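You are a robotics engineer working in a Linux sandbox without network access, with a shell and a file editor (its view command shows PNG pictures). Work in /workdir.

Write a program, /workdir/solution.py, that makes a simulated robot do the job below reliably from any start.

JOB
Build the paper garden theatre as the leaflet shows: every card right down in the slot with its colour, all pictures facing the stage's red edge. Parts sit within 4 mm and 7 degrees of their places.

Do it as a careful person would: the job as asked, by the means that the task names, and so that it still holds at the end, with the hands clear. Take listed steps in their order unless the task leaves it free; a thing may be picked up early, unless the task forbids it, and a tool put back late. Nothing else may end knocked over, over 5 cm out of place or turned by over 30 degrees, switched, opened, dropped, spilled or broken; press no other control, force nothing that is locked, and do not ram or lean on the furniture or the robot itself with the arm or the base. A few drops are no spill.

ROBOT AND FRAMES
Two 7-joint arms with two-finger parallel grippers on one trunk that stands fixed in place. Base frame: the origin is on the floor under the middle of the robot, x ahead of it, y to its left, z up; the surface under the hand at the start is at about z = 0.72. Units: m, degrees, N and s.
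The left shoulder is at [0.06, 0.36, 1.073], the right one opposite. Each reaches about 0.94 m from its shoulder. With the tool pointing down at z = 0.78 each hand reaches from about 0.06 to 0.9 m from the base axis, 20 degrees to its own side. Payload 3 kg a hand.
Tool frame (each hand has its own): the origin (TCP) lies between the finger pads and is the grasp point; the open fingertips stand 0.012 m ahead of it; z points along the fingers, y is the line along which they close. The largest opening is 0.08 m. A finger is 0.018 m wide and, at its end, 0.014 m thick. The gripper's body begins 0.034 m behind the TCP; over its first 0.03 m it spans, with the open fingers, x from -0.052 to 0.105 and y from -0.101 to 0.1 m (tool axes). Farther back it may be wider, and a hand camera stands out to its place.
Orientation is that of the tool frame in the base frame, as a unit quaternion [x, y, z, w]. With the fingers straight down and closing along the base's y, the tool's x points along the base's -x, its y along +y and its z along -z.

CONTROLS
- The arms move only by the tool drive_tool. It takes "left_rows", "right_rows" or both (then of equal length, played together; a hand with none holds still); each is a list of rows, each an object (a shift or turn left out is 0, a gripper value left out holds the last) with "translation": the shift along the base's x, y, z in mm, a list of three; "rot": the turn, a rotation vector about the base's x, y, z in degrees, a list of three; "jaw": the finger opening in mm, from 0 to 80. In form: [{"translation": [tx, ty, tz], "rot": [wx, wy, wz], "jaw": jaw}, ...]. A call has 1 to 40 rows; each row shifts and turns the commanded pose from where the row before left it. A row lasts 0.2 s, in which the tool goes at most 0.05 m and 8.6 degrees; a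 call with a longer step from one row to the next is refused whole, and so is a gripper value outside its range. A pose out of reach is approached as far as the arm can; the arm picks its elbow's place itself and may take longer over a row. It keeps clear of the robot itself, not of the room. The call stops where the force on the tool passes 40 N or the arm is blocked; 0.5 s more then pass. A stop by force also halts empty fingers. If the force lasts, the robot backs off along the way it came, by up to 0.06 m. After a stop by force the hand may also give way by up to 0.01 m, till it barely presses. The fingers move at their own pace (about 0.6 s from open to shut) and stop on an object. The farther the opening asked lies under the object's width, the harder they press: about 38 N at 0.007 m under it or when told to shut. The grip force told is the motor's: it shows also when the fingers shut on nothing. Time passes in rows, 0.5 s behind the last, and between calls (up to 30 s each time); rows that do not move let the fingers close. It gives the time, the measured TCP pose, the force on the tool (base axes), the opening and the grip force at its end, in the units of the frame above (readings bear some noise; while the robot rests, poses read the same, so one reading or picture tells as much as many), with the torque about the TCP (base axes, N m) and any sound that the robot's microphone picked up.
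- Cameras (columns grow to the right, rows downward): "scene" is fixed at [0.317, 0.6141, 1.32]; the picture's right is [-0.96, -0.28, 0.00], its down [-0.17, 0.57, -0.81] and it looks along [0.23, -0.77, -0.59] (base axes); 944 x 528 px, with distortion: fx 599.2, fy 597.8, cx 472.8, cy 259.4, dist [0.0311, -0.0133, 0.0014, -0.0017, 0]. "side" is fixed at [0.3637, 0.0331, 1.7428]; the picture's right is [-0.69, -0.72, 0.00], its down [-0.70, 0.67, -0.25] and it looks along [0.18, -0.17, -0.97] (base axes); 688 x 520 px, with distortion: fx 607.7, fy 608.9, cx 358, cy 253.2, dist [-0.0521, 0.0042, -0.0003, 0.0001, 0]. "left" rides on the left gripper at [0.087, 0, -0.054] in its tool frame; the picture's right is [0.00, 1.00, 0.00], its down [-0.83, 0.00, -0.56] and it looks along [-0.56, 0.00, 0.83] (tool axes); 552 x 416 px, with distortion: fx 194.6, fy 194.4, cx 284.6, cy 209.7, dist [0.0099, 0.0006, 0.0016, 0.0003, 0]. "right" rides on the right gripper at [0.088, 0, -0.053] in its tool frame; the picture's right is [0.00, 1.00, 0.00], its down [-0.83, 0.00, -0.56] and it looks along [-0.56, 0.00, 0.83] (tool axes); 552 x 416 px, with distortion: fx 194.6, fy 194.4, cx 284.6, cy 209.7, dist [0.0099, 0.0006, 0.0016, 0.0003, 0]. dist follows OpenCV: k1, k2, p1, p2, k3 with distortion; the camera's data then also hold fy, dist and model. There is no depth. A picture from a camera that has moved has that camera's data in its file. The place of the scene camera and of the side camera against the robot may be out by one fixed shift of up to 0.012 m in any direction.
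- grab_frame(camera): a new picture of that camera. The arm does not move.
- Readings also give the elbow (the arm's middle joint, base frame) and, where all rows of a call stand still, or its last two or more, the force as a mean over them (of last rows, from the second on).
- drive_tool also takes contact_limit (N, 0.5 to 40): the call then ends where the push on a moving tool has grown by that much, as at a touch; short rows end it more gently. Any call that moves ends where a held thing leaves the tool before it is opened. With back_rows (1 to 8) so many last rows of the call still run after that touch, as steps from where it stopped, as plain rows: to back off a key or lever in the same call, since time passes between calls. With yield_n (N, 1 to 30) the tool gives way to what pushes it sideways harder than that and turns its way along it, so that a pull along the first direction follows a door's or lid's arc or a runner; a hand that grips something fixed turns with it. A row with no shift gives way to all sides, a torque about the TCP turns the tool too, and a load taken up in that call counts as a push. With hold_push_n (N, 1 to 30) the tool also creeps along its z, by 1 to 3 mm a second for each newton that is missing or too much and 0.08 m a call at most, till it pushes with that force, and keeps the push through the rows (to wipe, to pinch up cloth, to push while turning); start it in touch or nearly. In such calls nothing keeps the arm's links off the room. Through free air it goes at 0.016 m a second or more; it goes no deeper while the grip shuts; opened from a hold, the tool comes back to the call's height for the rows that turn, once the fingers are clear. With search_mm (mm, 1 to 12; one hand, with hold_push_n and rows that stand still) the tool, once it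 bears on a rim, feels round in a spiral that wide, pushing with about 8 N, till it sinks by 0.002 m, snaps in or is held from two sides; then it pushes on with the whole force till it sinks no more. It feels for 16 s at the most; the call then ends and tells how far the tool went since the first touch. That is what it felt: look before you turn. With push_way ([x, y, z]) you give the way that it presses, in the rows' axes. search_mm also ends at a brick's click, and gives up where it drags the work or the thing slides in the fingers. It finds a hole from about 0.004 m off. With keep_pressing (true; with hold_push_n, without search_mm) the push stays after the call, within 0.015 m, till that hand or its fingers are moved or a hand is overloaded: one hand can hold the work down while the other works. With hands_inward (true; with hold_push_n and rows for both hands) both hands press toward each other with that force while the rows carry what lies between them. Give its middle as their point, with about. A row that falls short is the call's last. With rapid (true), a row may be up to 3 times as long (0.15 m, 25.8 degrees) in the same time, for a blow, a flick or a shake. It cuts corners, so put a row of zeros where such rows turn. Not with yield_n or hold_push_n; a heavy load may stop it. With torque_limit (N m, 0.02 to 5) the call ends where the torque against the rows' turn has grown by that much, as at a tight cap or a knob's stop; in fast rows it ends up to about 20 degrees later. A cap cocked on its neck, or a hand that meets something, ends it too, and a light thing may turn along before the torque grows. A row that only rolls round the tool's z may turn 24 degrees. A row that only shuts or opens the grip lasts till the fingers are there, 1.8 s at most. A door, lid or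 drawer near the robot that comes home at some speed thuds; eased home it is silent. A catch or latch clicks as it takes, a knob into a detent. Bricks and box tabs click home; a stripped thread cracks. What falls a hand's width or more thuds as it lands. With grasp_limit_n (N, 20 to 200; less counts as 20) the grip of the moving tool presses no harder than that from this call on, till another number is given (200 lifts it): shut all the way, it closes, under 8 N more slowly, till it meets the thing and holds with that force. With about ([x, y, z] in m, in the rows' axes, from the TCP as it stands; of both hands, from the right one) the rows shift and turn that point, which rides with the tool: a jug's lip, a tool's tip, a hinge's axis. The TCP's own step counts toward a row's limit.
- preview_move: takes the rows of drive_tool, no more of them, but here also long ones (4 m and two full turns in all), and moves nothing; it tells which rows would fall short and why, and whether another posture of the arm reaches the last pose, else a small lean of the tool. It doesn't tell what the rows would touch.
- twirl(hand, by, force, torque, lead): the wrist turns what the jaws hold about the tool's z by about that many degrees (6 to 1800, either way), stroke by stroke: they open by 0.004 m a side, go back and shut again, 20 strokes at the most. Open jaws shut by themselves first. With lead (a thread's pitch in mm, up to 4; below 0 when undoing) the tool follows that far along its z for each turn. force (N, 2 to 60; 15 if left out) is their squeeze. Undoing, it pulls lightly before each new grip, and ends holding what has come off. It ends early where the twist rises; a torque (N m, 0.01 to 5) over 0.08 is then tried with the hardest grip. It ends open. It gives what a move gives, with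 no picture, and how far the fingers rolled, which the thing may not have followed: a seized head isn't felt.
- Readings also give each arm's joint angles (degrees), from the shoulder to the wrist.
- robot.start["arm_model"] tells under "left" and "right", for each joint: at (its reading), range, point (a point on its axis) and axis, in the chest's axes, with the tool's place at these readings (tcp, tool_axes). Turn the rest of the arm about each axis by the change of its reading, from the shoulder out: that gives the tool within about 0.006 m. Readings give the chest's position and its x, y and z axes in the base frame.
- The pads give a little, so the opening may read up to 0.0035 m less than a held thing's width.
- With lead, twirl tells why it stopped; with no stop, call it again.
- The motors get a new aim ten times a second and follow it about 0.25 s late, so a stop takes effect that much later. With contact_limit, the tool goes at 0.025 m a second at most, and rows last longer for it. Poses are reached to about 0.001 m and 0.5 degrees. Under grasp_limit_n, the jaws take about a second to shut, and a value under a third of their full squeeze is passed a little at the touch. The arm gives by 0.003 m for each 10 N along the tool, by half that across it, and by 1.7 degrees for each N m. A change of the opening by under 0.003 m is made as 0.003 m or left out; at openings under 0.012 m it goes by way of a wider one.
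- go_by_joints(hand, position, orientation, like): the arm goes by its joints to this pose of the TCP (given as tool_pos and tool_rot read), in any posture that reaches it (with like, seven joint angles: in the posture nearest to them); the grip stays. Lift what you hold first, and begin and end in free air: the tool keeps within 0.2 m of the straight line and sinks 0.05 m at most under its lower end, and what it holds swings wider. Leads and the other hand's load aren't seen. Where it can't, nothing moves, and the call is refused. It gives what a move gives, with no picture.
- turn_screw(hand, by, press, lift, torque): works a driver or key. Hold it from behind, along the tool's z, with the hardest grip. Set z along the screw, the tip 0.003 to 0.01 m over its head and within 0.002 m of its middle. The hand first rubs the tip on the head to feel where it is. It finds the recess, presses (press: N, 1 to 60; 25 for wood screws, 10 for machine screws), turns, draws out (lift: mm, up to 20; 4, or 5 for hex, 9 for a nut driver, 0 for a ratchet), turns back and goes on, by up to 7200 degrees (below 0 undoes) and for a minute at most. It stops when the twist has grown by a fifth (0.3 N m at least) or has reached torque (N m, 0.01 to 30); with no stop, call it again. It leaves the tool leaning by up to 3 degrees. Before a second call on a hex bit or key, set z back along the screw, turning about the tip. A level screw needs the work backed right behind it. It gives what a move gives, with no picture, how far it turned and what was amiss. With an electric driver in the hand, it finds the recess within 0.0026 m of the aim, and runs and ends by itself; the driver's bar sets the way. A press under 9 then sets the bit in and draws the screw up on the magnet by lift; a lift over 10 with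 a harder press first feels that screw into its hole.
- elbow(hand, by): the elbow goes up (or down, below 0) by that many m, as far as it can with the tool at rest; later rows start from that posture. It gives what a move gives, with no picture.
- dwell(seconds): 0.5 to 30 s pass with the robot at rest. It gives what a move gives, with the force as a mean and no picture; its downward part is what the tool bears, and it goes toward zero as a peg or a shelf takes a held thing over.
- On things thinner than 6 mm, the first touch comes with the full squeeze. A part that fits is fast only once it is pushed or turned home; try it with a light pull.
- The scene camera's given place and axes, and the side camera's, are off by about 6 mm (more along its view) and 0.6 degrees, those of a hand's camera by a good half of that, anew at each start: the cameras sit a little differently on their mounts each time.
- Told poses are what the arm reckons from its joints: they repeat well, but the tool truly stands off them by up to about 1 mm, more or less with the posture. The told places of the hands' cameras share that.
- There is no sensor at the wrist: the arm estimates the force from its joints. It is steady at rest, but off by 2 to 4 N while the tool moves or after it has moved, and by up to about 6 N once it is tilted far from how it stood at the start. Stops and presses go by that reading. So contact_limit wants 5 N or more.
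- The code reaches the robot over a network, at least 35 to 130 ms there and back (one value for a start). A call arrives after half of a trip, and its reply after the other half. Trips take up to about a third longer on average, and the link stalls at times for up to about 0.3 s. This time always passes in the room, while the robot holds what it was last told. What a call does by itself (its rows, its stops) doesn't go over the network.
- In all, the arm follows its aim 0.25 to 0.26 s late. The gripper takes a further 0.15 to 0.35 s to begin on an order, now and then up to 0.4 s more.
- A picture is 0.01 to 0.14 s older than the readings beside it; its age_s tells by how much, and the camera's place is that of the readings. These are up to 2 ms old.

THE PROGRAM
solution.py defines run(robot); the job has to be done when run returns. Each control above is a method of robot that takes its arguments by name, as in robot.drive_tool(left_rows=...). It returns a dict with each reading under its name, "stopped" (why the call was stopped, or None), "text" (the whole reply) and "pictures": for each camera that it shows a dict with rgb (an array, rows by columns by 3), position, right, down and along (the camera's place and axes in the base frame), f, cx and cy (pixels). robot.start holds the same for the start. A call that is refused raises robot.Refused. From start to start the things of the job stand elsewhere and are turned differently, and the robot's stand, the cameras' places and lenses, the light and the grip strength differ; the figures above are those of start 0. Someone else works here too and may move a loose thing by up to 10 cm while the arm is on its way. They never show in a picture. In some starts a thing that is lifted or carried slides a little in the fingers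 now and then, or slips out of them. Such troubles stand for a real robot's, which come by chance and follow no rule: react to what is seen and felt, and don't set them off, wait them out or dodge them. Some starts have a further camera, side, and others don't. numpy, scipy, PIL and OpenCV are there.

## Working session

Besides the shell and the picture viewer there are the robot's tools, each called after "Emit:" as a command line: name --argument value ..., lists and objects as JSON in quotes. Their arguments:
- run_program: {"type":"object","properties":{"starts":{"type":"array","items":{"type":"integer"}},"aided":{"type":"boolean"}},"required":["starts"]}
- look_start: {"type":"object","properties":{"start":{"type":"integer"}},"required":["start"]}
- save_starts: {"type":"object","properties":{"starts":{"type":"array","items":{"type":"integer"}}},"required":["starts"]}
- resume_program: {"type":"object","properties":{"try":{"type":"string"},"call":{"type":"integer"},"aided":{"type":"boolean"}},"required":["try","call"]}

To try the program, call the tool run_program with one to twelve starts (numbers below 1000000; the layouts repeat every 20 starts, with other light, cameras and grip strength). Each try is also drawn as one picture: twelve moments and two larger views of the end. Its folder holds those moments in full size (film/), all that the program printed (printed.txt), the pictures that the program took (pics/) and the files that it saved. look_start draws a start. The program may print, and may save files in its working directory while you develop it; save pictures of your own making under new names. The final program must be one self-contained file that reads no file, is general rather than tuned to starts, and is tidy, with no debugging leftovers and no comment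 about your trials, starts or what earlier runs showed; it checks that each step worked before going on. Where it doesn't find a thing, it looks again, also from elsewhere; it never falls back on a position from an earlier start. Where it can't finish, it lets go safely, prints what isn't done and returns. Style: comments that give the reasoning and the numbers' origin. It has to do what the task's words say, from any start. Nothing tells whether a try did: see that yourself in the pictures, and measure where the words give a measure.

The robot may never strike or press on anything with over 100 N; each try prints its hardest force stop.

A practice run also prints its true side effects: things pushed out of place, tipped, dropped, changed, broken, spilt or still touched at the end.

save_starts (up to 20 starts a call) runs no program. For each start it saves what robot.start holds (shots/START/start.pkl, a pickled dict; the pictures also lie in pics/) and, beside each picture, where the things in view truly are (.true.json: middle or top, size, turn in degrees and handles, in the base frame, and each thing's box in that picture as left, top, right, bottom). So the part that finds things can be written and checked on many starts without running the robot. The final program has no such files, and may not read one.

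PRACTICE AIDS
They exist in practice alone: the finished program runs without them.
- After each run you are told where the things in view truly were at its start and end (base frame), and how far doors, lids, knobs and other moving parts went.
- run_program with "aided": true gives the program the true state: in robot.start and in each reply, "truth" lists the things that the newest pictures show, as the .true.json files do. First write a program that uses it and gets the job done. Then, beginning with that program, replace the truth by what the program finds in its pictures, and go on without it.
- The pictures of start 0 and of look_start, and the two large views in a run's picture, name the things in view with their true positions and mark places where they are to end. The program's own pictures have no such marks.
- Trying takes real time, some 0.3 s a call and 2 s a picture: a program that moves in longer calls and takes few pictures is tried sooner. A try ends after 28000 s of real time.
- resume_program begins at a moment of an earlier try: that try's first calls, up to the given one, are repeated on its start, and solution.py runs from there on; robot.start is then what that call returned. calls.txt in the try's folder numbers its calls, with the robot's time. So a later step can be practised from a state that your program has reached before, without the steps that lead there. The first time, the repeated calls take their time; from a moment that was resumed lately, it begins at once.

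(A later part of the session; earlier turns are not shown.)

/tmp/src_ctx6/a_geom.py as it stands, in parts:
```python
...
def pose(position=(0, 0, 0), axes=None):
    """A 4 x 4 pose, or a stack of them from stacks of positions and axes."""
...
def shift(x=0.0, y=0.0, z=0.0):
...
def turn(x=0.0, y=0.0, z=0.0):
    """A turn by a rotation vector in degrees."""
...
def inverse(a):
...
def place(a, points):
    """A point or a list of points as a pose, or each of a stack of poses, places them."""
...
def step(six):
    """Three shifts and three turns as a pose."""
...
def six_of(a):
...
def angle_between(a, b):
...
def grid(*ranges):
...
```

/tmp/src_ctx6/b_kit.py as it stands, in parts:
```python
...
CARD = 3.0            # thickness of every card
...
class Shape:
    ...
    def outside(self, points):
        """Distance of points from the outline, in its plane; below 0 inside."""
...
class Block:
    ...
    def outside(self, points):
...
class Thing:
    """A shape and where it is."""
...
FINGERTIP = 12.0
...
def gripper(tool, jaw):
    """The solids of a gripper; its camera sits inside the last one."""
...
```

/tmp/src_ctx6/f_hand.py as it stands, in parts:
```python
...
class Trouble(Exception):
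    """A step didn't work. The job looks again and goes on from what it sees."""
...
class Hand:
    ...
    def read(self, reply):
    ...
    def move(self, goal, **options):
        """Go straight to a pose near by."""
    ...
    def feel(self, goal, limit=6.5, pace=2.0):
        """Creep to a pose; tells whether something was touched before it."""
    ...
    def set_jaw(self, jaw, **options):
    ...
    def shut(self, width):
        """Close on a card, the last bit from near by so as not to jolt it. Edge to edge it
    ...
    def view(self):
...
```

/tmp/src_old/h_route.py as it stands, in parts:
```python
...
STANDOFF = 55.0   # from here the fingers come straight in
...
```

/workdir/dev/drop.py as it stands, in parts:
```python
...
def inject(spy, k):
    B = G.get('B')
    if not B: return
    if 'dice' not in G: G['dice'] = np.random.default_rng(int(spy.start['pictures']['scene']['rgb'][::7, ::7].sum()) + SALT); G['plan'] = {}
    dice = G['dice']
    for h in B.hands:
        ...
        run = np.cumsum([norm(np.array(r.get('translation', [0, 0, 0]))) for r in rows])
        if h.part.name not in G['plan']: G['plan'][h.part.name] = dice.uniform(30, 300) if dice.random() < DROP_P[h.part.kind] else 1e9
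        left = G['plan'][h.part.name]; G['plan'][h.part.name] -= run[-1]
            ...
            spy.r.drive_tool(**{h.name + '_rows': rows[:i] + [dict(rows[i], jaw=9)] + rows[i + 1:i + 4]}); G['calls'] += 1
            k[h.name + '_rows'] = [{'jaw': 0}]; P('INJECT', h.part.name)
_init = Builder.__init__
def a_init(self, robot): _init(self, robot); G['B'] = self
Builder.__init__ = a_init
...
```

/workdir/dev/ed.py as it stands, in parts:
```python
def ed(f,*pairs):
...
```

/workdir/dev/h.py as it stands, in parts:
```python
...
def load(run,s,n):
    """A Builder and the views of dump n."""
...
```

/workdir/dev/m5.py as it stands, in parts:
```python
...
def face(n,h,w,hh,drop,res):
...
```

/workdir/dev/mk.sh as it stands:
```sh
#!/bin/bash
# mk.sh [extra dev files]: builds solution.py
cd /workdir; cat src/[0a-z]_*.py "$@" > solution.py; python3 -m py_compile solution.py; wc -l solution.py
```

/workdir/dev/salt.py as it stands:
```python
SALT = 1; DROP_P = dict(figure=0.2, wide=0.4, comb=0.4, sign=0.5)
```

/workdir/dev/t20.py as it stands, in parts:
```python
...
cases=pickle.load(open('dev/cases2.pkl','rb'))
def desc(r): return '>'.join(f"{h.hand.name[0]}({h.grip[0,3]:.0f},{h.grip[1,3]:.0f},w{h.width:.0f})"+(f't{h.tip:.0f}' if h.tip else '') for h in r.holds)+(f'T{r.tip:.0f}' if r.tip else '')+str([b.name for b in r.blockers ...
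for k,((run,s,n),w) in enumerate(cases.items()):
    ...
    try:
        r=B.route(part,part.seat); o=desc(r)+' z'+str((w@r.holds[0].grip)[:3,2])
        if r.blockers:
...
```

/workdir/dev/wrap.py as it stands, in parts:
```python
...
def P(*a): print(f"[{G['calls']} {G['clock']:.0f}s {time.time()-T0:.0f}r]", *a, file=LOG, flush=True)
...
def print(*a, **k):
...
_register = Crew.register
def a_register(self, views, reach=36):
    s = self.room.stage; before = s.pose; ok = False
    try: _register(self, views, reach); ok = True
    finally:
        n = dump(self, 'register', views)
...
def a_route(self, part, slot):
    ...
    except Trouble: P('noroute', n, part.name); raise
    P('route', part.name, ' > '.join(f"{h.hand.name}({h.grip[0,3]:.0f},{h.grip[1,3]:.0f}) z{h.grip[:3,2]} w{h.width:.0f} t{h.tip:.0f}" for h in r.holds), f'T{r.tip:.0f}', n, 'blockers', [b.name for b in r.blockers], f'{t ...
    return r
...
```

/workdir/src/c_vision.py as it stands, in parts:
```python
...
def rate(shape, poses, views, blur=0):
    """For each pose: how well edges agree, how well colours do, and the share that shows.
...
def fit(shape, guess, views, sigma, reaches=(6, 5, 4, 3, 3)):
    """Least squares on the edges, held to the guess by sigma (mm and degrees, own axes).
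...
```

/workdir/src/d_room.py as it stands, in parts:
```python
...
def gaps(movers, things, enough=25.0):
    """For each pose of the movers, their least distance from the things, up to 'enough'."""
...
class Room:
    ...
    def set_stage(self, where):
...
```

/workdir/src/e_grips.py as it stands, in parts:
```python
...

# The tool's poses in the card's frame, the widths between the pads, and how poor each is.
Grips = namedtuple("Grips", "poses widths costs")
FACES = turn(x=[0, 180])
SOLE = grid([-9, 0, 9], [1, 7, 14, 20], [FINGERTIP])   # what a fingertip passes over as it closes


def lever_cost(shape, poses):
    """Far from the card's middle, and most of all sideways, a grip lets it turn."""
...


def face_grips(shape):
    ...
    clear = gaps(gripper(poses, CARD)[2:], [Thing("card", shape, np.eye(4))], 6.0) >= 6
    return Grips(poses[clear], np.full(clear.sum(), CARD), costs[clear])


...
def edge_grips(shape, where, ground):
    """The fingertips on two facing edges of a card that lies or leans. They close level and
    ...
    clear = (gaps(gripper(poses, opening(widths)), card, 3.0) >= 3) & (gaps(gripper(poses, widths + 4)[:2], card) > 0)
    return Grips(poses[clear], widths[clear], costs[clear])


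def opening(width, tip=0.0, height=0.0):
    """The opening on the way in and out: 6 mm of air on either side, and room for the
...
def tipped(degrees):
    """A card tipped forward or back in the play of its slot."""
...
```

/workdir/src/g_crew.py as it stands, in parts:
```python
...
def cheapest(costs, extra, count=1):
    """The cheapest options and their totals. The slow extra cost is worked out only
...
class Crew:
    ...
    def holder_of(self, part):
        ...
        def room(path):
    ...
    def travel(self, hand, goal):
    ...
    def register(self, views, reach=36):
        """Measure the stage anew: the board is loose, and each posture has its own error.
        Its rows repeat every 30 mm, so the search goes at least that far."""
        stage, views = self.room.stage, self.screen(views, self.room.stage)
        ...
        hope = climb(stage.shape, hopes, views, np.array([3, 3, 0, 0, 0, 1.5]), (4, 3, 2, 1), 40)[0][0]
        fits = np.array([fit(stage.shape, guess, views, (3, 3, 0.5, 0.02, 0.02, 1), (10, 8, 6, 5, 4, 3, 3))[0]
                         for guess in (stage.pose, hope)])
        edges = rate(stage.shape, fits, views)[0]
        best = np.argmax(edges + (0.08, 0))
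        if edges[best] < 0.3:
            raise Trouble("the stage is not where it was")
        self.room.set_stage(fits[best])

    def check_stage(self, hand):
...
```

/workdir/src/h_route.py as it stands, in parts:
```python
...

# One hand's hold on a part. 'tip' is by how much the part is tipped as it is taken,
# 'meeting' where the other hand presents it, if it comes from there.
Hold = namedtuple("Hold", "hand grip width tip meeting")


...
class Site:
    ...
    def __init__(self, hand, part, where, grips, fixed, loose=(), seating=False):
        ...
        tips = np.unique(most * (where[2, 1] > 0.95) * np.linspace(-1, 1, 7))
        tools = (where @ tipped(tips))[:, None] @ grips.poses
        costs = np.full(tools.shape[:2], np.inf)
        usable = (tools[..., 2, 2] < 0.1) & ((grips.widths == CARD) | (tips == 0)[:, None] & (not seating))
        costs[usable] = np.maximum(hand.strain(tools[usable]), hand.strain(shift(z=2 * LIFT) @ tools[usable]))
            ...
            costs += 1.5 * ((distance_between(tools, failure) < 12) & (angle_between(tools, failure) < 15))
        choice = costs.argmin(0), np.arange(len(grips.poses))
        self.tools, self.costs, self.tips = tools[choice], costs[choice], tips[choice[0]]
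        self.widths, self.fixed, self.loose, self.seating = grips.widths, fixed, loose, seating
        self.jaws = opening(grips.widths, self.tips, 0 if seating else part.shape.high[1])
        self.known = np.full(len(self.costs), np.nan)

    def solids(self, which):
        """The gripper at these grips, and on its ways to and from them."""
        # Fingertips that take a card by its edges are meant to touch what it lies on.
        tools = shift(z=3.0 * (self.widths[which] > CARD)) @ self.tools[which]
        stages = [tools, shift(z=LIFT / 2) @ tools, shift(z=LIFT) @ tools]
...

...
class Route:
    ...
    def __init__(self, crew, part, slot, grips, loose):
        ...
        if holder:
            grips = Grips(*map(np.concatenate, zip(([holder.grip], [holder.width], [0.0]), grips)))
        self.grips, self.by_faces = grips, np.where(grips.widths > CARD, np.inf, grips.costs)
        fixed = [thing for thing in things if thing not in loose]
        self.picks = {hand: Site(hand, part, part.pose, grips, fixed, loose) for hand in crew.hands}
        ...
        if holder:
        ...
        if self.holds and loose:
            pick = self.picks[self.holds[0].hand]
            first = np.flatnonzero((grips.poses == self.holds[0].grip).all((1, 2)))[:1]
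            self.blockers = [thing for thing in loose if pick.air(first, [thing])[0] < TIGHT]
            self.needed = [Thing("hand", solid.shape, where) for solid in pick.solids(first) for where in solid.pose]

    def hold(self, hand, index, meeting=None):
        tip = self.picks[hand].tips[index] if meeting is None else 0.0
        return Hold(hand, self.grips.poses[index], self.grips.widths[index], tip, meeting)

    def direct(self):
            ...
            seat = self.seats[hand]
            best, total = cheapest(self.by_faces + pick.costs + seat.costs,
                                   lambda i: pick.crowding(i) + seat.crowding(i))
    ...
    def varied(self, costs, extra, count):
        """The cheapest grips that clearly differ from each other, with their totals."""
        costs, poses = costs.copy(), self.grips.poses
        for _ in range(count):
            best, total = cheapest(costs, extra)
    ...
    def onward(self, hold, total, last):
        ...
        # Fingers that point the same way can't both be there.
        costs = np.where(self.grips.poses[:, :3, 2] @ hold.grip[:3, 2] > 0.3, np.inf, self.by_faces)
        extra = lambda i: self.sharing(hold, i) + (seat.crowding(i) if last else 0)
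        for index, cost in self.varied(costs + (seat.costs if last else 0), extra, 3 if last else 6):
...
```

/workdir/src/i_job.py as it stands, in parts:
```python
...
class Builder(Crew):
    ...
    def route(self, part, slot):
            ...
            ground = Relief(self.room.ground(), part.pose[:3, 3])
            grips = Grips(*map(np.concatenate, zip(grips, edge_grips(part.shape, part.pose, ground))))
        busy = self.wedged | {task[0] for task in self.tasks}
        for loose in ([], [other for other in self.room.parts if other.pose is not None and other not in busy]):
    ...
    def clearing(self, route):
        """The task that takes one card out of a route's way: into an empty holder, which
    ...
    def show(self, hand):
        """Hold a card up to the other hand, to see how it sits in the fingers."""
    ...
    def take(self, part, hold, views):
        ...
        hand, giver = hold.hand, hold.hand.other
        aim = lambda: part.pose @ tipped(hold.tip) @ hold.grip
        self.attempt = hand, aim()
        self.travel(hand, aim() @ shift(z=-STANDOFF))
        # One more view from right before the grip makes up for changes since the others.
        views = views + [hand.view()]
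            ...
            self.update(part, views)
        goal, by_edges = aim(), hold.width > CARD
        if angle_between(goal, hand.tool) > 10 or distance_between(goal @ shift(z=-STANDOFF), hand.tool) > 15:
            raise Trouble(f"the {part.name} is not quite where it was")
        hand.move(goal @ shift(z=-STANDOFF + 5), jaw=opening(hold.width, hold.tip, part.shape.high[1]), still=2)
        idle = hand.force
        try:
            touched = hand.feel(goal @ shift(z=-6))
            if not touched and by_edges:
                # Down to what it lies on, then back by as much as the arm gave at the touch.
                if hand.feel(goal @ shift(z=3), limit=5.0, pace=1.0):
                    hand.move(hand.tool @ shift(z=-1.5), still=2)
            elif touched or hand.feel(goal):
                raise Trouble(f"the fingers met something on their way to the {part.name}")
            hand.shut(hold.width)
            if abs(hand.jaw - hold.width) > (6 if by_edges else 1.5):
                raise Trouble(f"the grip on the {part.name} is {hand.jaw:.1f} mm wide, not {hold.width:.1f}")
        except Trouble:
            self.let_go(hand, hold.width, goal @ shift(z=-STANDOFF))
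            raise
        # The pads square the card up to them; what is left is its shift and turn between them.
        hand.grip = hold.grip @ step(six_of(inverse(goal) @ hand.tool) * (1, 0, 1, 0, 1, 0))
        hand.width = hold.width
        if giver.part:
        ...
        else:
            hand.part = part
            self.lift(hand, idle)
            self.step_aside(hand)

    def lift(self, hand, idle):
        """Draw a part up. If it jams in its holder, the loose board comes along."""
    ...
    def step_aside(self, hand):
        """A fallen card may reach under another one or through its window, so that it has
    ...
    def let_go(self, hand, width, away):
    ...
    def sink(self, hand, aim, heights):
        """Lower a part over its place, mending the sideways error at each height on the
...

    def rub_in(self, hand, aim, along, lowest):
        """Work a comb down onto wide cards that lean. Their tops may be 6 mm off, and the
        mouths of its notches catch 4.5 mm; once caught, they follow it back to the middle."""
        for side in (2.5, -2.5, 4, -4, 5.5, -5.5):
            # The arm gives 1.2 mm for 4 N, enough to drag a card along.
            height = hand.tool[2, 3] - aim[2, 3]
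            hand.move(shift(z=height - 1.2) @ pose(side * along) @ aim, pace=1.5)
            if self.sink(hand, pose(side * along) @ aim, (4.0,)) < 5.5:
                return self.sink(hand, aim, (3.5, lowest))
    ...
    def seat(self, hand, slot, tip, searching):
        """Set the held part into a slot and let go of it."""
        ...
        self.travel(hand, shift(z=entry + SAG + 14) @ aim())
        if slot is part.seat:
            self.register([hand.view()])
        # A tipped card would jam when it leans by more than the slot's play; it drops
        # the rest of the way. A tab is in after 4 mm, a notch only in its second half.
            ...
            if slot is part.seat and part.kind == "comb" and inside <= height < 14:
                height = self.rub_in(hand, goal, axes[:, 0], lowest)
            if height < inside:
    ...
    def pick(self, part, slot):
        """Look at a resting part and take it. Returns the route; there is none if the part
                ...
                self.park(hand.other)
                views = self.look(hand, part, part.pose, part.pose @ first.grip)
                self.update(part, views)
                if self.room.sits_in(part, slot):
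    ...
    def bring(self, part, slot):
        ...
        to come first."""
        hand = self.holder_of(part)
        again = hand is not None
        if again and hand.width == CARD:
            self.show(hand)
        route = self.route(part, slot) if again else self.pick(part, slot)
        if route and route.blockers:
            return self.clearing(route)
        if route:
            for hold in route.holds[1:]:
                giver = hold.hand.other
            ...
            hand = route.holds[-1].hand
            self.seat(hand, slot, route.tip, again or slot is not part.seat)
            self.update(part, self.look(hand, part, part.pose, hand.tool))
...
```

View /workdir/v/a.png

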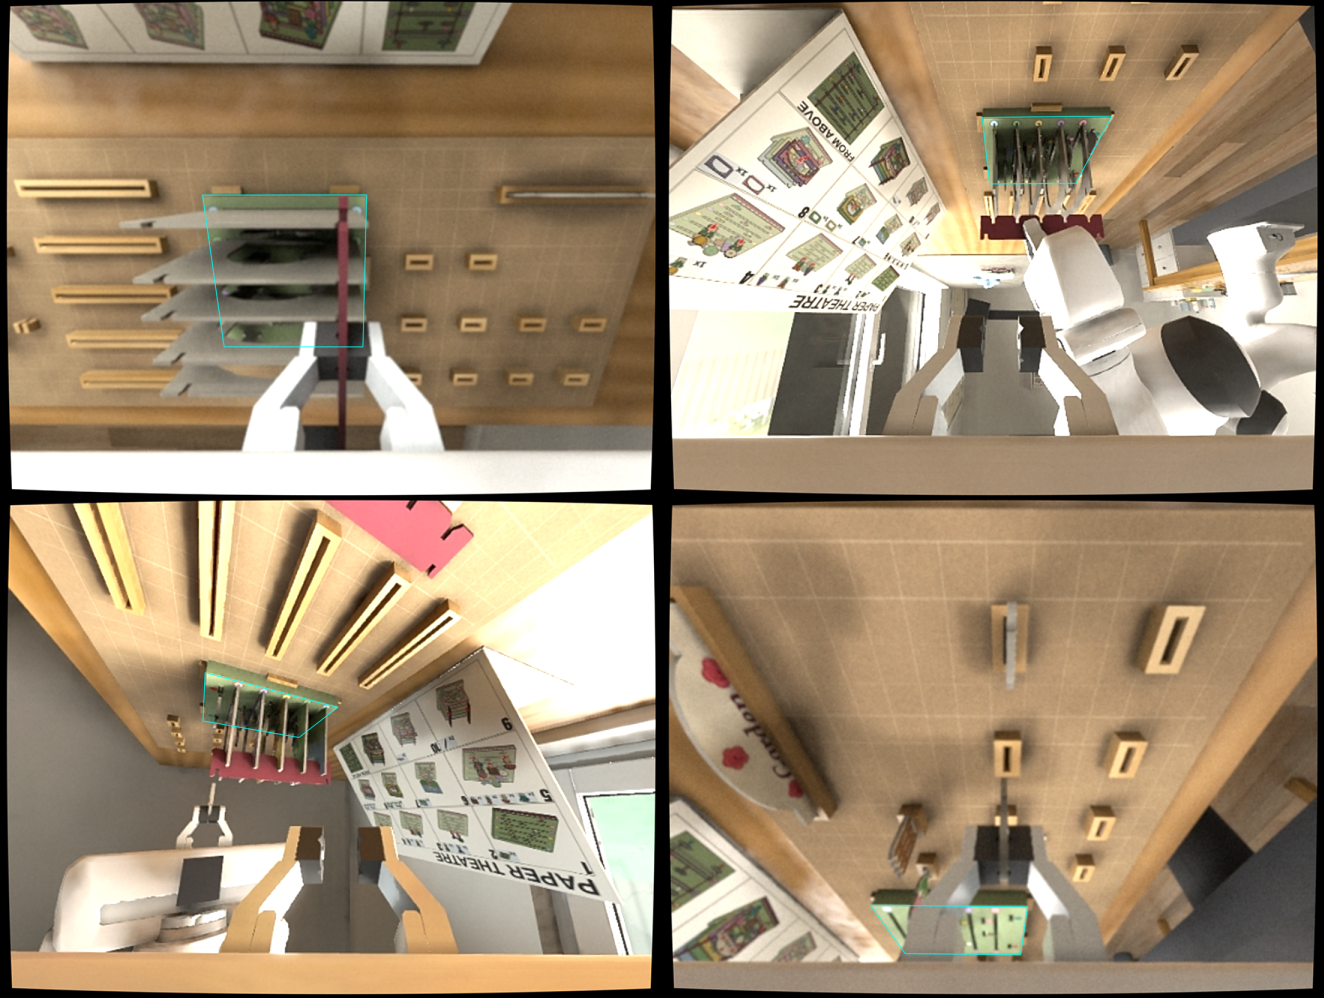

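```bash
cd /workdir && cat dev/ed.py && rm -rf /tmp/src_ctx7 && cp -r src /tmp/src_ctx7 && cat > /tmp/e1.py <<'EOF'
exec(open('dev/ed.py').read())
ed('src/g_crew.py',
'''        """Measure the stage anew: the board is loose, and each posture has its own error.
        Its rows repeat every 30 mm, so the search goes at least that far."""''',
'''        """Measure the stage anew: the board is loose, and each posture has its own error. Its
        rows repeat every 30 mm, so the search goes at least that far. Tells whether it showed."""''',
'''        fits = np.array([fit(stage.shape, guess, views, (3, 3, 0.5, 0.02, 0.02, 1), (10, 8, 6, 5, 4, 3, 3))[0]
                         for guess in (stage.pose, hope)])
        edges = rate(stage.shape, fits, views)[0]
        best = np.argmax(edges + (0.08, 0))
        if edges[best] < 0.3:
            raise Trouble("the stage is not where it was")
        self.room.set_stage(fits[best])
''',
'''        near, far = (5, 4, 3, 3), (10, 8, 6, 5, 4, 3, 3)
        fits = np.array([fit(stage.shape, guess, views, (3, 3, 0.5, 0.02, 0.02, 1), reaches)[0]
                         for guess, reaches in ((stage.pose, near), (stage.pose, far), (hope, near))])
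        # Chance gives up to 0.25, so it takes more to believe in a move.
        margins = rate(stage.shape, fits, views)[0] - (0.25, 0.25, 0.33)
        if margins.max() > 0:
            self.room.set_stage(fits[margins.argmax()])
        return margins.max() > 0
''')
ed('src/i_job.py',
'''        if slot is part.seat:
            self.register([hand.view()])
''',
'''        # Cards and fingers may hide the stage; on a second try it has just been checked.
        if slot is part.seat and not self.register([hand.view()]) and not searching:
            raise Trouble("the stage doesn't show where it was")
''',
'''            # The arm gives 1.2 mm for 4 N, enough to drag a card along.
            height = hand.tool[2, 3] - aim[2, 3]
            hand.move(shift(z=height - 1.2) @ pose(side * along) @ aim, pace=1.5)
''',
'''            # The arm gives 0.3 mm for each N; 5 N are enough to drag a card along.
            height = hand.tool[2, 3] - aim[2, 3] + 0.3 * (hand.force[2] - 5)
            hand.move(shift(z=height) @ pose(side * along) @ aim, pace=1.5)
''')
EOF
python3 /tmp/e1.py && grep -n "sink" runs/02[35]_*/log.txt | grep -B0 -A0 -E "sink ([5-9]|1[0-3])\." | cut -c1-170 | head -40
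```

```text
def ed(f,*pairs):
    p='/workdir/src/'+f if '/' not in f else '/workdir/'+f; s=open(p).read()
    for a,b in zip(pairs[::2],pairs[1::2]):
        assert s.count(a)==1,(f,s.count(a),a)
        s=s.replace(a,b)
    open(p,'w').write(s)
runs/023_start107/log.txt:174:[638 1108s 1463r]   sink 8.6 [ 0.4 -0.3] [-0.9, -1.6, 0.9] err [ 1.  -0.1 -0.1] true yaw 0.0 tilt 0 z [0.832, 0.865]
--
runs/023_start113/log.txt:17:[155 278s 431r]   sink 5.7 [ 0.2 -0.8] [-3.5, -1.0, 2.5] err [ 0.7 -1.5  0.5] true yaw -90.0 tilt 6 z [0.736, 0.791]
--
runs/023_start116/log.txt:28:[172 318s 491r]   sink 6.3 [-0.4  0.4] [-0.7, -0.1, 5.2] err [-0.4  0.   6.5] true yaw -90.0 tilt 0 z [0.73, 0.793]
--
runs/023_start116/log.txt:138:[540 908s 1303r]   sink 5.7 [0.2 0.1] [-1.6, 1.7, 3.2] err [0.8 0.3 7. ] true yaw -90.0 tilt 0 z [0.73, 0.843]
--
runs/023_start116/log.txt:170:[649 1094s 1478r]   sink 6.1 [0.1 0.3] [-0.7, 2.5, 3.9] err [0.5 0.2 6.2] true yaw -90.0 tilt 0 z [0.73, 0.843]
--
runs/023_start116/log.txt:193:[712 1207s 1589r]   sink 11.8 [ 1.  -0.3] [0.0, 2.4, 2.6] err [  1.2 112.5  12.5] true yaw 1.0 tilt 0 z [0.823, 0.855]
runs/023_start116/log.txt:194:[714 1210s 1596r]   sink 6.6 [0.8 0.6] [-1.3, 3.1, 8.9] err [  0.5 112.2   7.1] true yaw 0.0 tilt 0 z [0.823, 0.855]
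runs/023_start116/log.txt:195:[716 1212s 1602r]   sink 6.5 [-0.1  0.2] [0.0, 6.3, 16.1] err [  0.6 112.9   7.1] true yaw 0.0 tilt 0 z [0.823, 0.855]
runs/023_start116/log.txt:196:[718 1215s 1608r]   sink 6.6 [ 0.8 -0.2] [0.2, 4.5, 20.4] err [ -0.  112.5   7.1] true yaw 0.0 tilt 0 z [0.823, 0.855]
runs/023_start116/log.txt:197:[720 1218s 1615r]   sink 6.5 [-0.5 -0.4] [0.4, 4.5, 28.6] err [  0.7 112.2   7.1] true yaw 0.0 tilt 0 z [0.823, 0.855]
runs/023_start116/log.txt:198:[722 1220s 1624r]   sink 5.2 [ 0.4 -0.4] [-0.3, 1.7, 32.1] err [  0.1 112.4   5.7] true yaw 0.0 tilt 0 z [0.823, 0.855]
--
runs/025_start146/log.txt:201:[786 1344s 1729r]   sink 11.3 [-0.  -0.3] [0.8, 0.0, 3.9] err [-0.9  0.1  2.5] true yaw 0.0 tilt 1 z [0.834, 0.866]
runs/025_start146/log.txt:203:[788 1346s 1734r]   sink 10.8 [ 0.1 -0.2] [0.4, 0.0, 3.2] err [-0.3  0.2  2. ] true yaw 0.0 tilt 1 z [0.833, 0.867]
--
runs/025_start153/log.txt:177:[696 1128s 1546r]   sink 9.0 [ 0.8 -0.3] [0.1, 0.0, 0.8] err [-0.1 -0.4  0. ] true yaw 0.0 tilt 0 z [0.834, 0.866]
runs/025_start153/log.txt:179:[698 1130s 1552r]   sink 8.8 [-0.   0.5] [0.4, 0.5, 1.2] err [-0.3  0.4 -0.2] true yaw 0.0 tilt 0 z [0.833, 0.866]
runs/025_start153/log.txt:180:[700 1132s 1558r]   sink 8.4 [ 0.2 -0. ] [1.2, 1.7, 10.4] err [-0.1  0.   0.4] true yaw 0.0 tilt 1 z [0.833, 0.866]
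runs/025_start153/log.txt:182:[702 1135s 1567r]   sink 8.8 [ 1.3 -0.3] [1.2, 0.3, 2.6] err [ 0.4 -0.4 -0.2] true yaw 0.0 tilt 0 z [0.834, 0.866]
runs/025_start153/log.txt:183:[704 1139s 1576r]   sink 8.3 [-0.3 -0.8] [1.1, 1.7, 10.0] err [-0.1  0.1  0.3] true yaw 0.0 tilt 1 z [0.833, 0.866]
runs/025_start153/log.txt:184:[706 1142s 1585r]   sink 8.7 [ 0.6 -0.5] [0.5, -0.2, 16.5] err [ 0.3 -0.5  0.6] true yaw 0.0 tilt 1 z [0.832, 0.867]
runs/025_start153/log.txt:185:[708 1145s 1595r]   sink 7.7 [-0.2 -0.6] [-1.0, -0.6, 22.6] err [-0.5 -0.7 -0.4] true yaw 0.0 tilt 1 z [0.831, 0.866]
--
runs/025_start153/log.txt:206:[780 1272s 1714r]   sink 6.2 [0.2 0.8] [-0.6, 1.2, 1.8] 
--
runs/025_start154/log.txt:52:[250 423s 664r]   sink 9.0 [-0.1  0.4] [0.9, 0.3, 1.5] err [-0.2 -1.   9.2] true yaw -89.0 tilt 0 z [0.73, 0.793]
--
runs/025_start154/log.txt:111:[446 790s 1108r]   sink 11.4 [0.3 0.1] [1.7, -0.6, 1.0] err [ 0.2  0.2 -0.1] true yaw -90.0 tilt 1 z [0.738, 0.799]
--
runs/025_start154/log.txt:165:[655 1149s 1622r]   sink 7.7 [0.3 0.8] [0.5, 1.6, 2.7] err [0.8 1.7 8. ] true yaw -90.0 tilt 1 z [0.73, 0.777]
--
runs/025_start154/log.txt:185:[716 1235s 1740r]   sink 10.9 [ 0.5 -0.2] [-0.2, 0.9, 1.5] err [ 0.5  0.3 -0.5] true yaw -90.0 tilt 0 z [0.741, 0.788]
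--
runs/025_start154/log.txt:255:[962 1649s 2211r]   sink 9.5 [ 1.2 -0.2] [-0.1, -0.5, 0.0] err [0.6 0.6 0.1] true yaw 0.0 tilt 0 z [0.833, 0.865]
```

```bash
cd /workdir && cat > /tmp/q.py <<'EOF'
exec(open('dev/h.py').read())
for run,s,ns in ((25,153,(96,97)),(25,146,None),(23,107,None),(25,154,None)):
    d=f'runs/{run:03d}_start{s}/'
    if ns is None:
        import re
        L_=open(d+'log.txt').read().split('\n'); i=max(k for k,l in enumerate(L_) if re.search(r'sink (8|9|10|11)\.',l))
        ns=[int(re.search(r'register (\d+)',l)[1]) for l in L_[:i] if 'register' in l][-1:]
    for n in ns:
        D=pickle.load(open(glob.glob(d+f'm{n:03d}_*')[0],'rb'))
        print(run,s,n,D['stage'][:3,3])
        for t in D['truth']:
            if 'arch' in t['name'] or 'back' in t['name'] or 'comb' in t['name']: print('  ',t['name'],(1000*np.array(t['centre'])-D['stage'][:3,3]).round(1),t['yaw'],t['tilt'],t.get('size'))
EOF
python3 /tmp/q.py
```

```text
25 153 96 [758.65 -20.81 744.52]
   card backdrop [60.3  0.8 41.5] -90.0 0 [0.144, 0.003, 0.113]
   card arch [28.3  0.8 42.5] -90.0 2 [0.144, 0.003, 0.113]
   card arch [ 0.3  0.8 41.5] -90.0 0 [0.144, 0.003, 0.113]
   card arch [-30.7  -0.2  42.5] -90.0 2 [0.144, 0.003, 0.113]
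   card arch [-59.7  -0.2  41.5] -90.0 0 [0.144, 0.003, 0.113]
   card comb [  1.3 -56.2 141.5] 0.0 0 [0.152, 0.003, 0.032]
25 153 97 [758.65 -20.81 744.52]
   card backdrop [60.3 -0.2 41.5] -90.0 0 [0.144, 0.003, 0.113]
   card arch [30.3 -0.2 41.5] -90.0 0 [0.144, 0.003, 0.113]
   card arch [ 0.3 -0.2 41.5] -90.0 0 [0.144, 0.003, 0.113]
   card arch [-29.7  -0.2  41.5] -90.0 0 [0.144, 0.003, 0.113]
   card arch [-59.7  -0.2  41.5] -90.0 0 [0.144, 0.003, 0.113]
   card comb [  0.3 -56.2  94.5] 0.0 0 [0.152, 0.003, 0.032]
25 146 116 [ 660.86 -170.68  744.57]
   card backdrop [59.1 -0.3 41.4] -90.0 0 [0.144, 0.003, 0.113]
   card arch [29.1 -0.3 41.4] -90.0 0 [0.144, 0.003, 0.113]
   card arch [-0.9 -0.3 41.4] -90.0 0 [0.144, 0.003, 0.113]
   card arch [-32.9  -0.3  42.4] -90.0 3 [0.144, 0.003, 0.113]
   card arch [-62.9   0.7  42.4] -90.0 3 [0.144, 0.003, 0.113]
   card comb [  0.1 -56.3 141.4] 0.0 1 [0.152, 0.003, 0.032]
23 107 100 [ 560.32 -119.85  743.72]
   card backdrop [58.7 -0.2 42.3] -90.0 0 [0.144, 0.003, 0.113]
   card arch [28.7 -0.2 42.3] -90.0 0 [0.144, 0.003, 0.113]
   card arch [-1.3 -0.2 42.3] -90.0 0 [0.144, 0.003, 0.113]
   card arch [-31.3  -0.2  42.3] -90.0 0 [0.144, 0.003, 0.113]
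   card arch [-58.3  -0.2  43.3] -90.0 3 [0.144, 0.003, 0.113]
   card comb [ -2.3 -57.2 143.3] 0.0 0 [0.152, 0.003, 0.032]
25 154 133 [559.01 -20.21 743.07]
   card backdrop [61.  -0.8 42.9] -90.0 0 [0.144, 0.003, 0.113]
   card arch [31.  -0.8 42.9] -90.0 0 [0.144, 0.003, 0.113]
   card arch [ 3.   0.2 43.9] -90.0 3 [0.144, 0.003, 0.113]
   card arch [-29.    0.2  42.9] -90.0 0 [0.144, 0.003, 0.113]
   card arch [-59.    0.2  42.9] -90.0 0 [0.144, 0.003, 0.113]
   card comb [ -0.  -55.8 142.9] 1.0 0 [0.152, 0.003, 0.032]
```

```bash
cd /workdir && cat > /tmp/e2.py <<'EOF'
exec(open('dev/ed.py').read())
ed('e_grips.py',
'''# The tool's poses in the card's frame, the widths between the pads, and how poor each is.
Grips = namedtuple("Grips", "poses widths costs")
''',
'''# The tool's poses in the card's frame and the widths between the pads, once the card is held
# and as the fingers first touch it, and how poor each grip is.
Grips = namedtuple("Grips", "poses widths reaches spans costs")
''',
'''def lever_cost(shape, poses):''',
'''def firm_grips(poses, widths, costs):
    """Grips in which the card stays as the fingers find it."""
    return Grips(poses, widths, poses, widths, costs)


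def joined(*sets):
    return Grips(*map(np.concatenate, zip(*sets)))


def lever_cost(shape, poses):''',
'''    return Grips(poses[clear], np.full(clear.sum(), CARD), costs[clear])
''',
'''    return firm_grips(poses[clear], np.full(clear.sum(), CARD), costs[clear])


def scoop_grips(shape, where, faces):
    """Face grips on a card that is too flat for them: the fingers come steeper, one under its
    raised edge and one with its tip on the face. Lifted, it swings into the grip about that tip."""
    back = np.arange(45)
    inside = shape.outside(place(faces.poses, grid([-7, 0, 7], [0], FINGERTIP - back))).reshape(-1, 3, len(back)) < 0
    depths = (inside.any(1) * back).max(1) + 0.5
    index, skew = grid(np.flatnonzero(inside[:, :, 2].all(1) & (depths < 24)), [20, 35, 50, 65]).T
    poses, depths, sine, cosine = faces.poses[index], depths[index], np.sin(np.radians(skew)), np.cos(np.radians(skew))
    spans, upper = depths * sine + CARD * cosine, np.sign((where @ poses)[:, 2, 1])
    reaches = (poses @ shift(0, upper * CARD / 2, FINGERTIP) @ turn(x=upper * skew)
               @ shift(0, -upper * spans / 2, -FINGERTIP))
    # The card's edge has to be well up the lower pad, or it slips off.
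    hold = depths * cosine - CARD * sine
    costs = faces.costs[index] + SCOOP + skew / 15 + np.maximum(12 - hold, 0) / 4
    good = np.flatnonzero((hold > 5) & ((where @ reaches)[:, 2, 2] < -0.6))
    good = good[gaps(gripper(reaches[good], opening(spans[good])), [Thing("card", shape, np.eye(4))], 2.0) >= 2]
    return Grips(poses[good], faces.widths[index[good]], reaches[good], spans[good], costs[good])
''',
'''    return Grips(poses[clear], widths[clear], costs[clear])
''',
'''    return firm_grips(poses[clear], widths[clear], costs[clear])
''',
'''FACES = turn(x=[0, 180])
''',
'''FACES = turn(x=[0, 180])
SCOOP = 3.0
''')
ed('h_route.py',
'''# One hand's hold on a part. 'tip' is by how much the part is tipped as it is taken,
# 'meeting' where the other hand presents it, if it comes from there.
Hold = namedtuple("Hold", "hand grip width tip meeting")
''',
'''# One hand's hold on a part: one of the grips, the opening on the way to it, and where the
# other hand presents the part, if it comes from there.
Hold = namedtuple("Hold", "hand grip width reach span jaw meeting")
''',
'''        tools = (where @ tipped(tips))[:, None] @ grips.poses
''',
'''        poses, self.widths = (grips.poses, grips.widths) if seating else (grips.reaches, grips.spans)
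        tools = (where @ tipped(tips))[:, None] @ poses
''',
'''((grips.widths == CARD) | (tips == 0)[:, None] & (not seating))''',
'''((self.widths == CARD) | (tips == 0)[:, None] & (not seating))''',
'''        choice = costs.argmin(0), np.arange(len(grips.poses))
''',
'''        choice = costs.argmin(0), np.arange(len(poses))
''',
'''        self.widths, self.fixed, self.loose, self.seating = grips.widths, fixed, loose, seating
        self.jaws = opening(grips.widths, self.tips, 0 if seating else part.shape.high[1])
''',
'''        self.fixed, self.loose, self.seating = fixed, loose, seating
        self.jaws = opening(self.widths, self.tips, 0 if seating else part.shape.high[1])
''',
'''        # Fingertips that take a card by its edges are meant to touch what it lies on.
''',
'''        # Fingertips that take a lying card are meant to touch what it lies on.
''',
'''            grips = Grips(*map(np.concatenate, zip(([holder.grip], [holder.width], [0.0]), grips)))
        self.grips, self.by_faces = grips, np.where(grips.widths > CARD, np.inf, grips.costs)
''',
'''            grips = joined(firm_grips([holder.grip], [holder.width], [0.0]), grips)
        self.grips = grips
''',
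'''            pick = self.picks[self.holds[0].hand]
            first = np.flatnonzero((grips.poses == self.holds[0].grip).all((1, 2)))[:1]
''',
'''            pick = self.picks[self.holds[0].hand]
            first = np.argmin(np.abs(pick.tools - part.pose @ self.holds[0].reach).sum((1, 2)), keepdims=True)
''',
'''        tip = self.picks[hand].tips[index] if meeting is None else 0.0
        return Hold(hand, self.grips.poses[index], self.grips.widths[index], tip, meeting)
''',
'''        (grip, width, reach, span, _), pick = (values[index] for values in self.grips), self.picks[hand]
        if meeting is None:
            return Hold(hand, grip, width, tipped(pick.tips[index]) @ reach, span, pick.jaws[index], None)
        return Hold(hand, grip, width, reach, span, opening(span), meeting)
''',
'''cheapest(self.by_faces + pick.costs + seat.costs,''',
'''cheapest(self.grips.costs + pick.costs + seat.costs,''',
'''        costs, poses = costs.copy(), self.grips.poses
''',
'''        costs, poses = costs.copy(), self.grips.reaches
''',
'''        costs = np.where(self.grips.poses[:, :3, 2] @ hold.grip[:3, 2] > 0.3, np.inf, self.by_faces)
''',
'''        opposed = self.grips.poses[:, :3, 2] @ hold.grip[:3, 2] < 0.3
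        costs = np.where(opposed & (self.grips.spans == CARD), self.grips.costs, np.inf)
''')
ed('i_job.py',
'''            grips = Grips(*map(np.concatenate, zip(grips, edge_grips(part.shape, part.pose, ground))))
''',
'''            grips = joined(grips, edge_grips(part.shape, part.pose, ground), scoop_grips(part.shape, part.pose, grips))
''',
'''        aim = lambda: part.pose @ tipped(hold.tip) @ hold.grip
        self.attempt = hand, aim()
        self.travel(hand, aim() @ shift(z=-STANDOFF))
''',
'''        self.attempt = hand, part.pose @ hold.reach
        self.travel(hand, part.pose @ hold.reach @ shift(z=-STANDOFF))
''',
'''        goal, by_edges = aim(), hold.width > CARD
''',
'''        goal = part.pose @ hold.reach
''',
'''jaw=opening(hold.width, hold.tip, part.shape.high[1]), still=2)
        idle = hand.force
        try:
            touched = hand.feel(goal @ shift(z=-6))
            if not touched and by_edges:
                # Down to what it lies on, then back by as much as the arm gave at the touch.
                if hand.feel(goal @ shift(z=3), limit=5.0, pace=1.0):
                    hand.move(hand.tool @ shift(z=-1.5), still=2)
            elif touched or hand.feel(goal):
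                raise Trouble(f"the fingers met something on their way to the {part.name}")
            hand.shut(hold.width)
            if abs(hand.jaw - hold.width) > (6 if by_edges else 1.5):
                raise Trouble(f"the grip on the {part.name} is {hand.jaw:.1f} mm wide, not {hold.width:.1f}")
        except Trouble:
            self.let_go(hand, hold.width, goal @ shift(z=-STANDOFF))
            raise
        # The pads square the card up to them; what is left is its shift and turn between them.
        hand.grip = hold.grip @ step(six_of(inverse(goal) @ hand.tool) * (1, 0, 1, 0, 1, 0))
''',
'''jaw=hold.jaw, still=2)
        idle = hand.force
        try:
            self.close_on(part, hold, goal)
        except Trouble:
            self.let_go(hand, hold.span, goal @ shift(z=-STANDOFF))
            raise
        # The pads square the card up to them; what is left is its shift and turn between them.
        hand.grip = hold.grip @ step(six_of(inverse(goal) @ hand.tool) * (1, 0, 1, 0, 1, 0))
''',
'''        else:
            hand.part = part
            self.lift(hand, idle)
            self.step_aside(hand)
''',
'''        else:
            resting, hand.part = part.pose, part
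            self.lift(hand, idle)
            if hold.span > hold.width:
                self.swing_in(hand, resting)
            self.step_aside(hand)

    def close_on(self, part, hold, goal):
        """Come in from the standoff and shut the fingers."""
        hand = hold.hand
        touched = hand.feel(goal @ shift(z=-6))
        if not touched and hold.span > CARD:
            # Down to what the card lies on, then back by as much as the arm gave at the touch.
            if hand.feel(goal @ shift(z=3 * (hold.width > CARD)), limit=5.0, pace=1.0):
                hand.move(hand.tool @ shift(z=-1.5), still=2)
        elif touched or hand.feel(goal):
            raise Trouble(f"the fingers met something on their way to the {part.name}")
        hand.shut(hold.span)
        least, most = (width + side * (6 if width > CARD else 1.5) for width, side in ((hold.width, -1), (hold.span, 1)))
        if not least < hand.jaw < most:
            raise Trouble(f"the grip on the {part.name} is {hand.jaw:.1f} mm wide, not {hold.span:.1f}")

    def swing_in(self, hand, resting):
        """Raise a scooped card until it hangs free and lies flat on the pads, then grip firmly."""
        before, now = (place(where, hand.part.shape.skin)[:, 2].min() for where in (resting, hand.part.pose))
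        hand.move(shift(z=max(before - now, 0) + 10) @ hand.tool, pace=4.0)
        hand.set_jaw(0, grasp_limit_n=200)
''',
'''        hand = self.holder_of(part)
        again = hand is not None
        if again and hand.width == CARD:
            self.show(hand)
        route = self.route(part, slot) if again else self.pick(part, slot)
        if route and route.blockers:
            return self.clearing(route)
        if route:
''',
'''        # It isn't known just how a card sits in the fingers after a setback or a scoop.
        unsure = self.holder_of(part) is not None
        if not unsure:
            route = self.pick(part, slot)
            if route and route.blockers:
                return self.clearing(route)
            unsure = route and route.holds[0].span > route.holds[0].width
        if unsure:
            if self.holder_of(part).width == CARD:
                self.show(self.holder_of(part))
            route = self.route(part, slot)
        if route:
''',
'''route.tip, again or slot is not part.seat)''','''route.tip, unsure or slot is not part.seat)''',
'''part.pose @ first.grip)
                self.update''','''part.pose @ first.reach)
                self.update''',
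'''    def rub_in(self, hand, aim, along, lowest):
        """Work a comb down onto wide cards that lean. Their tops may be 6 mm off, and the
        mouths of its notches catch 4.5 mm; once caught, they follow it back to the middle."""
        for side in (2.5, -2.5, 4, -4, 5.5, -5.5):
''',
'''    def rub_in(self, hand, aim, axes, lowest):
        """Work a comb down onto wide cards that lean. Their tops may be 6 mm off, and the
        mouths of its notches catch 4.5 mm; once caught, they follow it back to the middle.
        They also have 1 mm of play along their slots."""
        for along, across in ((2.5, 0.7), (-2.5, -0.7), (4, -0.7), (-4, 0.7), (5.5, 0), (-5.5, 0), (1.5, 1), (-1.5, -1)):
            aside = pose(axes @ (along, 0, across)) @ aim
''',
'''            hand.move(shift(z=height) @ pose(side * along) @ aim, pace=1.5)
            if self.sink(hand, pose(side * along) @ aim, (4.0,)) < 5.5:
''',
'''            hand.move(shift(z=height) @ aside, pace=1.5)
            if self.sink(hand, aside, (4.0,)) < 5.5:
''',
'''self.rub_in(hand, goal, axes[:, 0], lowest)''','''self.rub_in(hand, goal, axes, lowest)''')
ed('dev/wrap.py','''w{h.width:.0f} t{h.tip:.0f}"''','''w{h.span:.0f} k{angle_between(h.grip, h.reach):.0f}"''',
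'''    try: _register(self, views, reach); ok = True
''','''    try: ok = _register(self, views, reach); return ok
''')
ed('dev/t20.py',"""w{h.width:.0f})"+(f't{h.tip:.0f}' if h.tip else '')""","""w{h.span:.0f})"+f'k{angle_between(h.grip,h.reach):.0f}'""","r.holds[0].grip)[:3,2]","r.holds[0].reach)[:3,2]")
ed('dev/t11.py',"""(f't{h.tip:.0f}' if h.tip else '')""","""f'k{angle_between(h.grip,h.reach):.0f}'""")
ed('dev/dig.py',"""hs=re.findall(r'(left|right)\\(.*?w(\\d+)',t); cur.append('R'+'>'.join(h[0]+w for h,w in hs))""","""hs=re.findall(r'(left|right)\\(.*?w(\\d+) (k\\d\\d)?',t); cur.append('R'+'>'.join(h[0]+w+k for h,w,k in hs))""")
EOF
python3 /tmp/e2.py && export OMP_NUM_THREADS=1; (timeout 550 python3 dev/t20.py 0 > /tmp/t20_0.txt 2>&1 &) ; timeout 550 python3 dev/t20.py 1 > /tmp/t20_1.txt 2>&1; sleep 25; cat /tmp/t20_0.txt /tmp/t20_1.txt | cut -c1-200
```

```text
17 1 35 watering can [ -68. -345.    4.] n [-1.   -0.   -0.01] r(0,34,w3)k0[] z[ 0.01  0.   -1.  ] t0
17 14 14 bird [ -68. -208.    9.] n [-1.   -0.   -0.01] r(0,43,w3)k0[] z[ 0.01 -0.   -1.  ] t0
17 2 37 watering can [ -71. -240.    0.] n [-1.    0.   -0.01] r(9,40,w3)k0[] z[ 0.   -0.56 -0.83] t2
17 3 40 toadstool [ -70. -138.    6.] n [-1.    0.01 -0.01] r(0,40,w3)k0[] z[ 0.01 -0.01 -1.  ] t0
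17 3 88 left comb [-27. 332.  -8.] n [0.01 0.49 0.87] l(-26,15,w28)k0>r(58,22,w3)k0[] z[ 0.  0. -1.] t9
17 8 19 butterfly [ -59. -243.   14.] n [-1.  0.  0.] r(0,49,w3)k0[] z[-0.  0. -1.] t1
17 9 29 tulip [ -90. -178.  -16.] n [ 0.   -0.04  1.  ] r(-0,32,w27)k0>l(0,4,w3)k0>r(-3,55,w3)k0[] z[ 0.  0. -1.] t11
18 100 43 rose [-46. -84.  10.] n [-1.   -0.01  0.  ] r(-3,13,w3)k0>l(0,52,w3)k0[] z[-0.    0.22 -0.98] t8
18 118 13 bird [ -70. -228.    1.] n [-1.    0.03  0.01] r(-11,34,w3)k0>l(0,4,w3)k0>r(0,43,w3)k0['butterfly'] z[-0.01  0.05 -1.  ] clear butterfly to [ 15. -26. -13.] t6
24 125 152 daisy [-140. -180.  -11.] n [-0.01 -0.4  -0.91] r(-1,32,w61)k0>l(-3,22,w3)k0>r(0,55,w3)k0[] z[-0.06  0.34 -0.94] t12
24 129 143 right comb [-29. 297. -10.] n [ 0.   -0.46  0.89] l(26,14,w28)k0>r(-45,25,w3)k0[] z[ 0. -0. -1.] t9
24 120 116 purple arch [-86. 184.   2.] n [-0.32  0.02  0.95] l(62,54,w20)k0>r(-23,109,w3)k0[] z[ 0.  0. -1.] t15
17 1 52 gate [ -24. -114.   -0.] n [-1.   -0.   -0.01] r(-12,31,w3)k0>l(0,4,w3)k0>r(0,37,w3)k0[] z[ 0.01  0.   -1.  ] t13
17 2 11 bird [  -2. -122.    1.] n [-1.    0.01 -0.05] r(-5,40,w3)k0>l(3,7,w3)k0>r(0,43,w3)k0['tree'] z[ 0.05  0.09 -0.99] clear tree to [ -70. -208.  -17.] t12
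17 3 31 daisy [ -66. -107.   12.] n [-1.    0.01  0.02] r(-6,52,w3)k0[] z[-0.02  0.18 -0.98] t0
17 3 56 gate [  -7. -159.    6.] n [-1.    0.   -0.01] r(7,37,w3)k0[] z[ 0.01  0.01 -1.  ] t0
17 8 11 bird [ -47. -170.   10.] n [-1. -0.  0.] r(3,43,w3)k0[] z[-0.  0. -1.] t0
17 8 32 tulip [ -78. -179.  -15.] n [-0.   -0.02 -1.  ] r(0,2,w16)k0>l(0,52,w3)k0['rose'] z[ 0.  0. -1.] clear rose to [   5. -140.  -17.] t23
17 9 82 pink arch [-14. 183.   5.] n [ 0.03 -0.14 -0.99] l(0,11,w20)k0>r(46,100,w3)k0[] z[ 0.  0. -1.] t8
18 103 53 backdrop [-105.   -9.   18.] n [-0.6  -0.04  0.8 ] r(8,109,w12)k35[] z[-0.31 -0.02 -0.95] t5
24 131 34 butterfly [ -60. -228.   -8.] n [-0.6   0.3  -0.74] r(6,52,w21)k65[] z[-0.64 -0.13 -0.76] t12
24 125 155 daisy [-139. -180.  -16.] n [-0.  0. -1.] r(1,11,w20)k0>l(0,58,w3)k0['rose'] z[-0.  0. -1.] clear rose to [   5.31 -140.31  -17.  ] t35
24 129 146 right comb [-27. 288. -18.] n [-0. -0.  1.] l(-17,16,w32)k0>r(45,31,w3)k0[] z[ 0.  0. -1.] t19
24 125 137 tulip [ -78. -131.   12.] n [-0.91  0.18  0.37] r(-3,55,w3)k0['toadstool'] z[-0.37  0.02 -0.93] clear toadstool to [-144.74 -207.2   -17.  ] t12
```

```bash
cd /workdir && cat > /tmp/e3.py <<'EOF'
exec(open('dev/ed.py').read())
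ed('dev/drop.py',
"dice.random() < DROP_P[h.part.kind] else 1e9","dice.random() < DROP_P.get(h.part.name, DROP_P[h.part.kind]) else 1e9",
"P('INJECT', h.part.name)\n","P('INJECT', h.part.name)\n            if h.part.name in AGAIN and dice.random() < 0.5: G['plan'][h.part.name] = dice.uniform(600, 1200)\n")
EOF
python3 /tmp/e3.py; echo "SALT = 2; DROP_P = dict(figure=0.2, wide=0.25, comb=0.25, sign=0.4, backdrop=1.0); AGAIN = (); SCOOP = 0.0" > dev/salt.py; dev/mk.sh dev/wrap.py dev/drop.py dev/salt.py
```

```text
2315 solution.py
```

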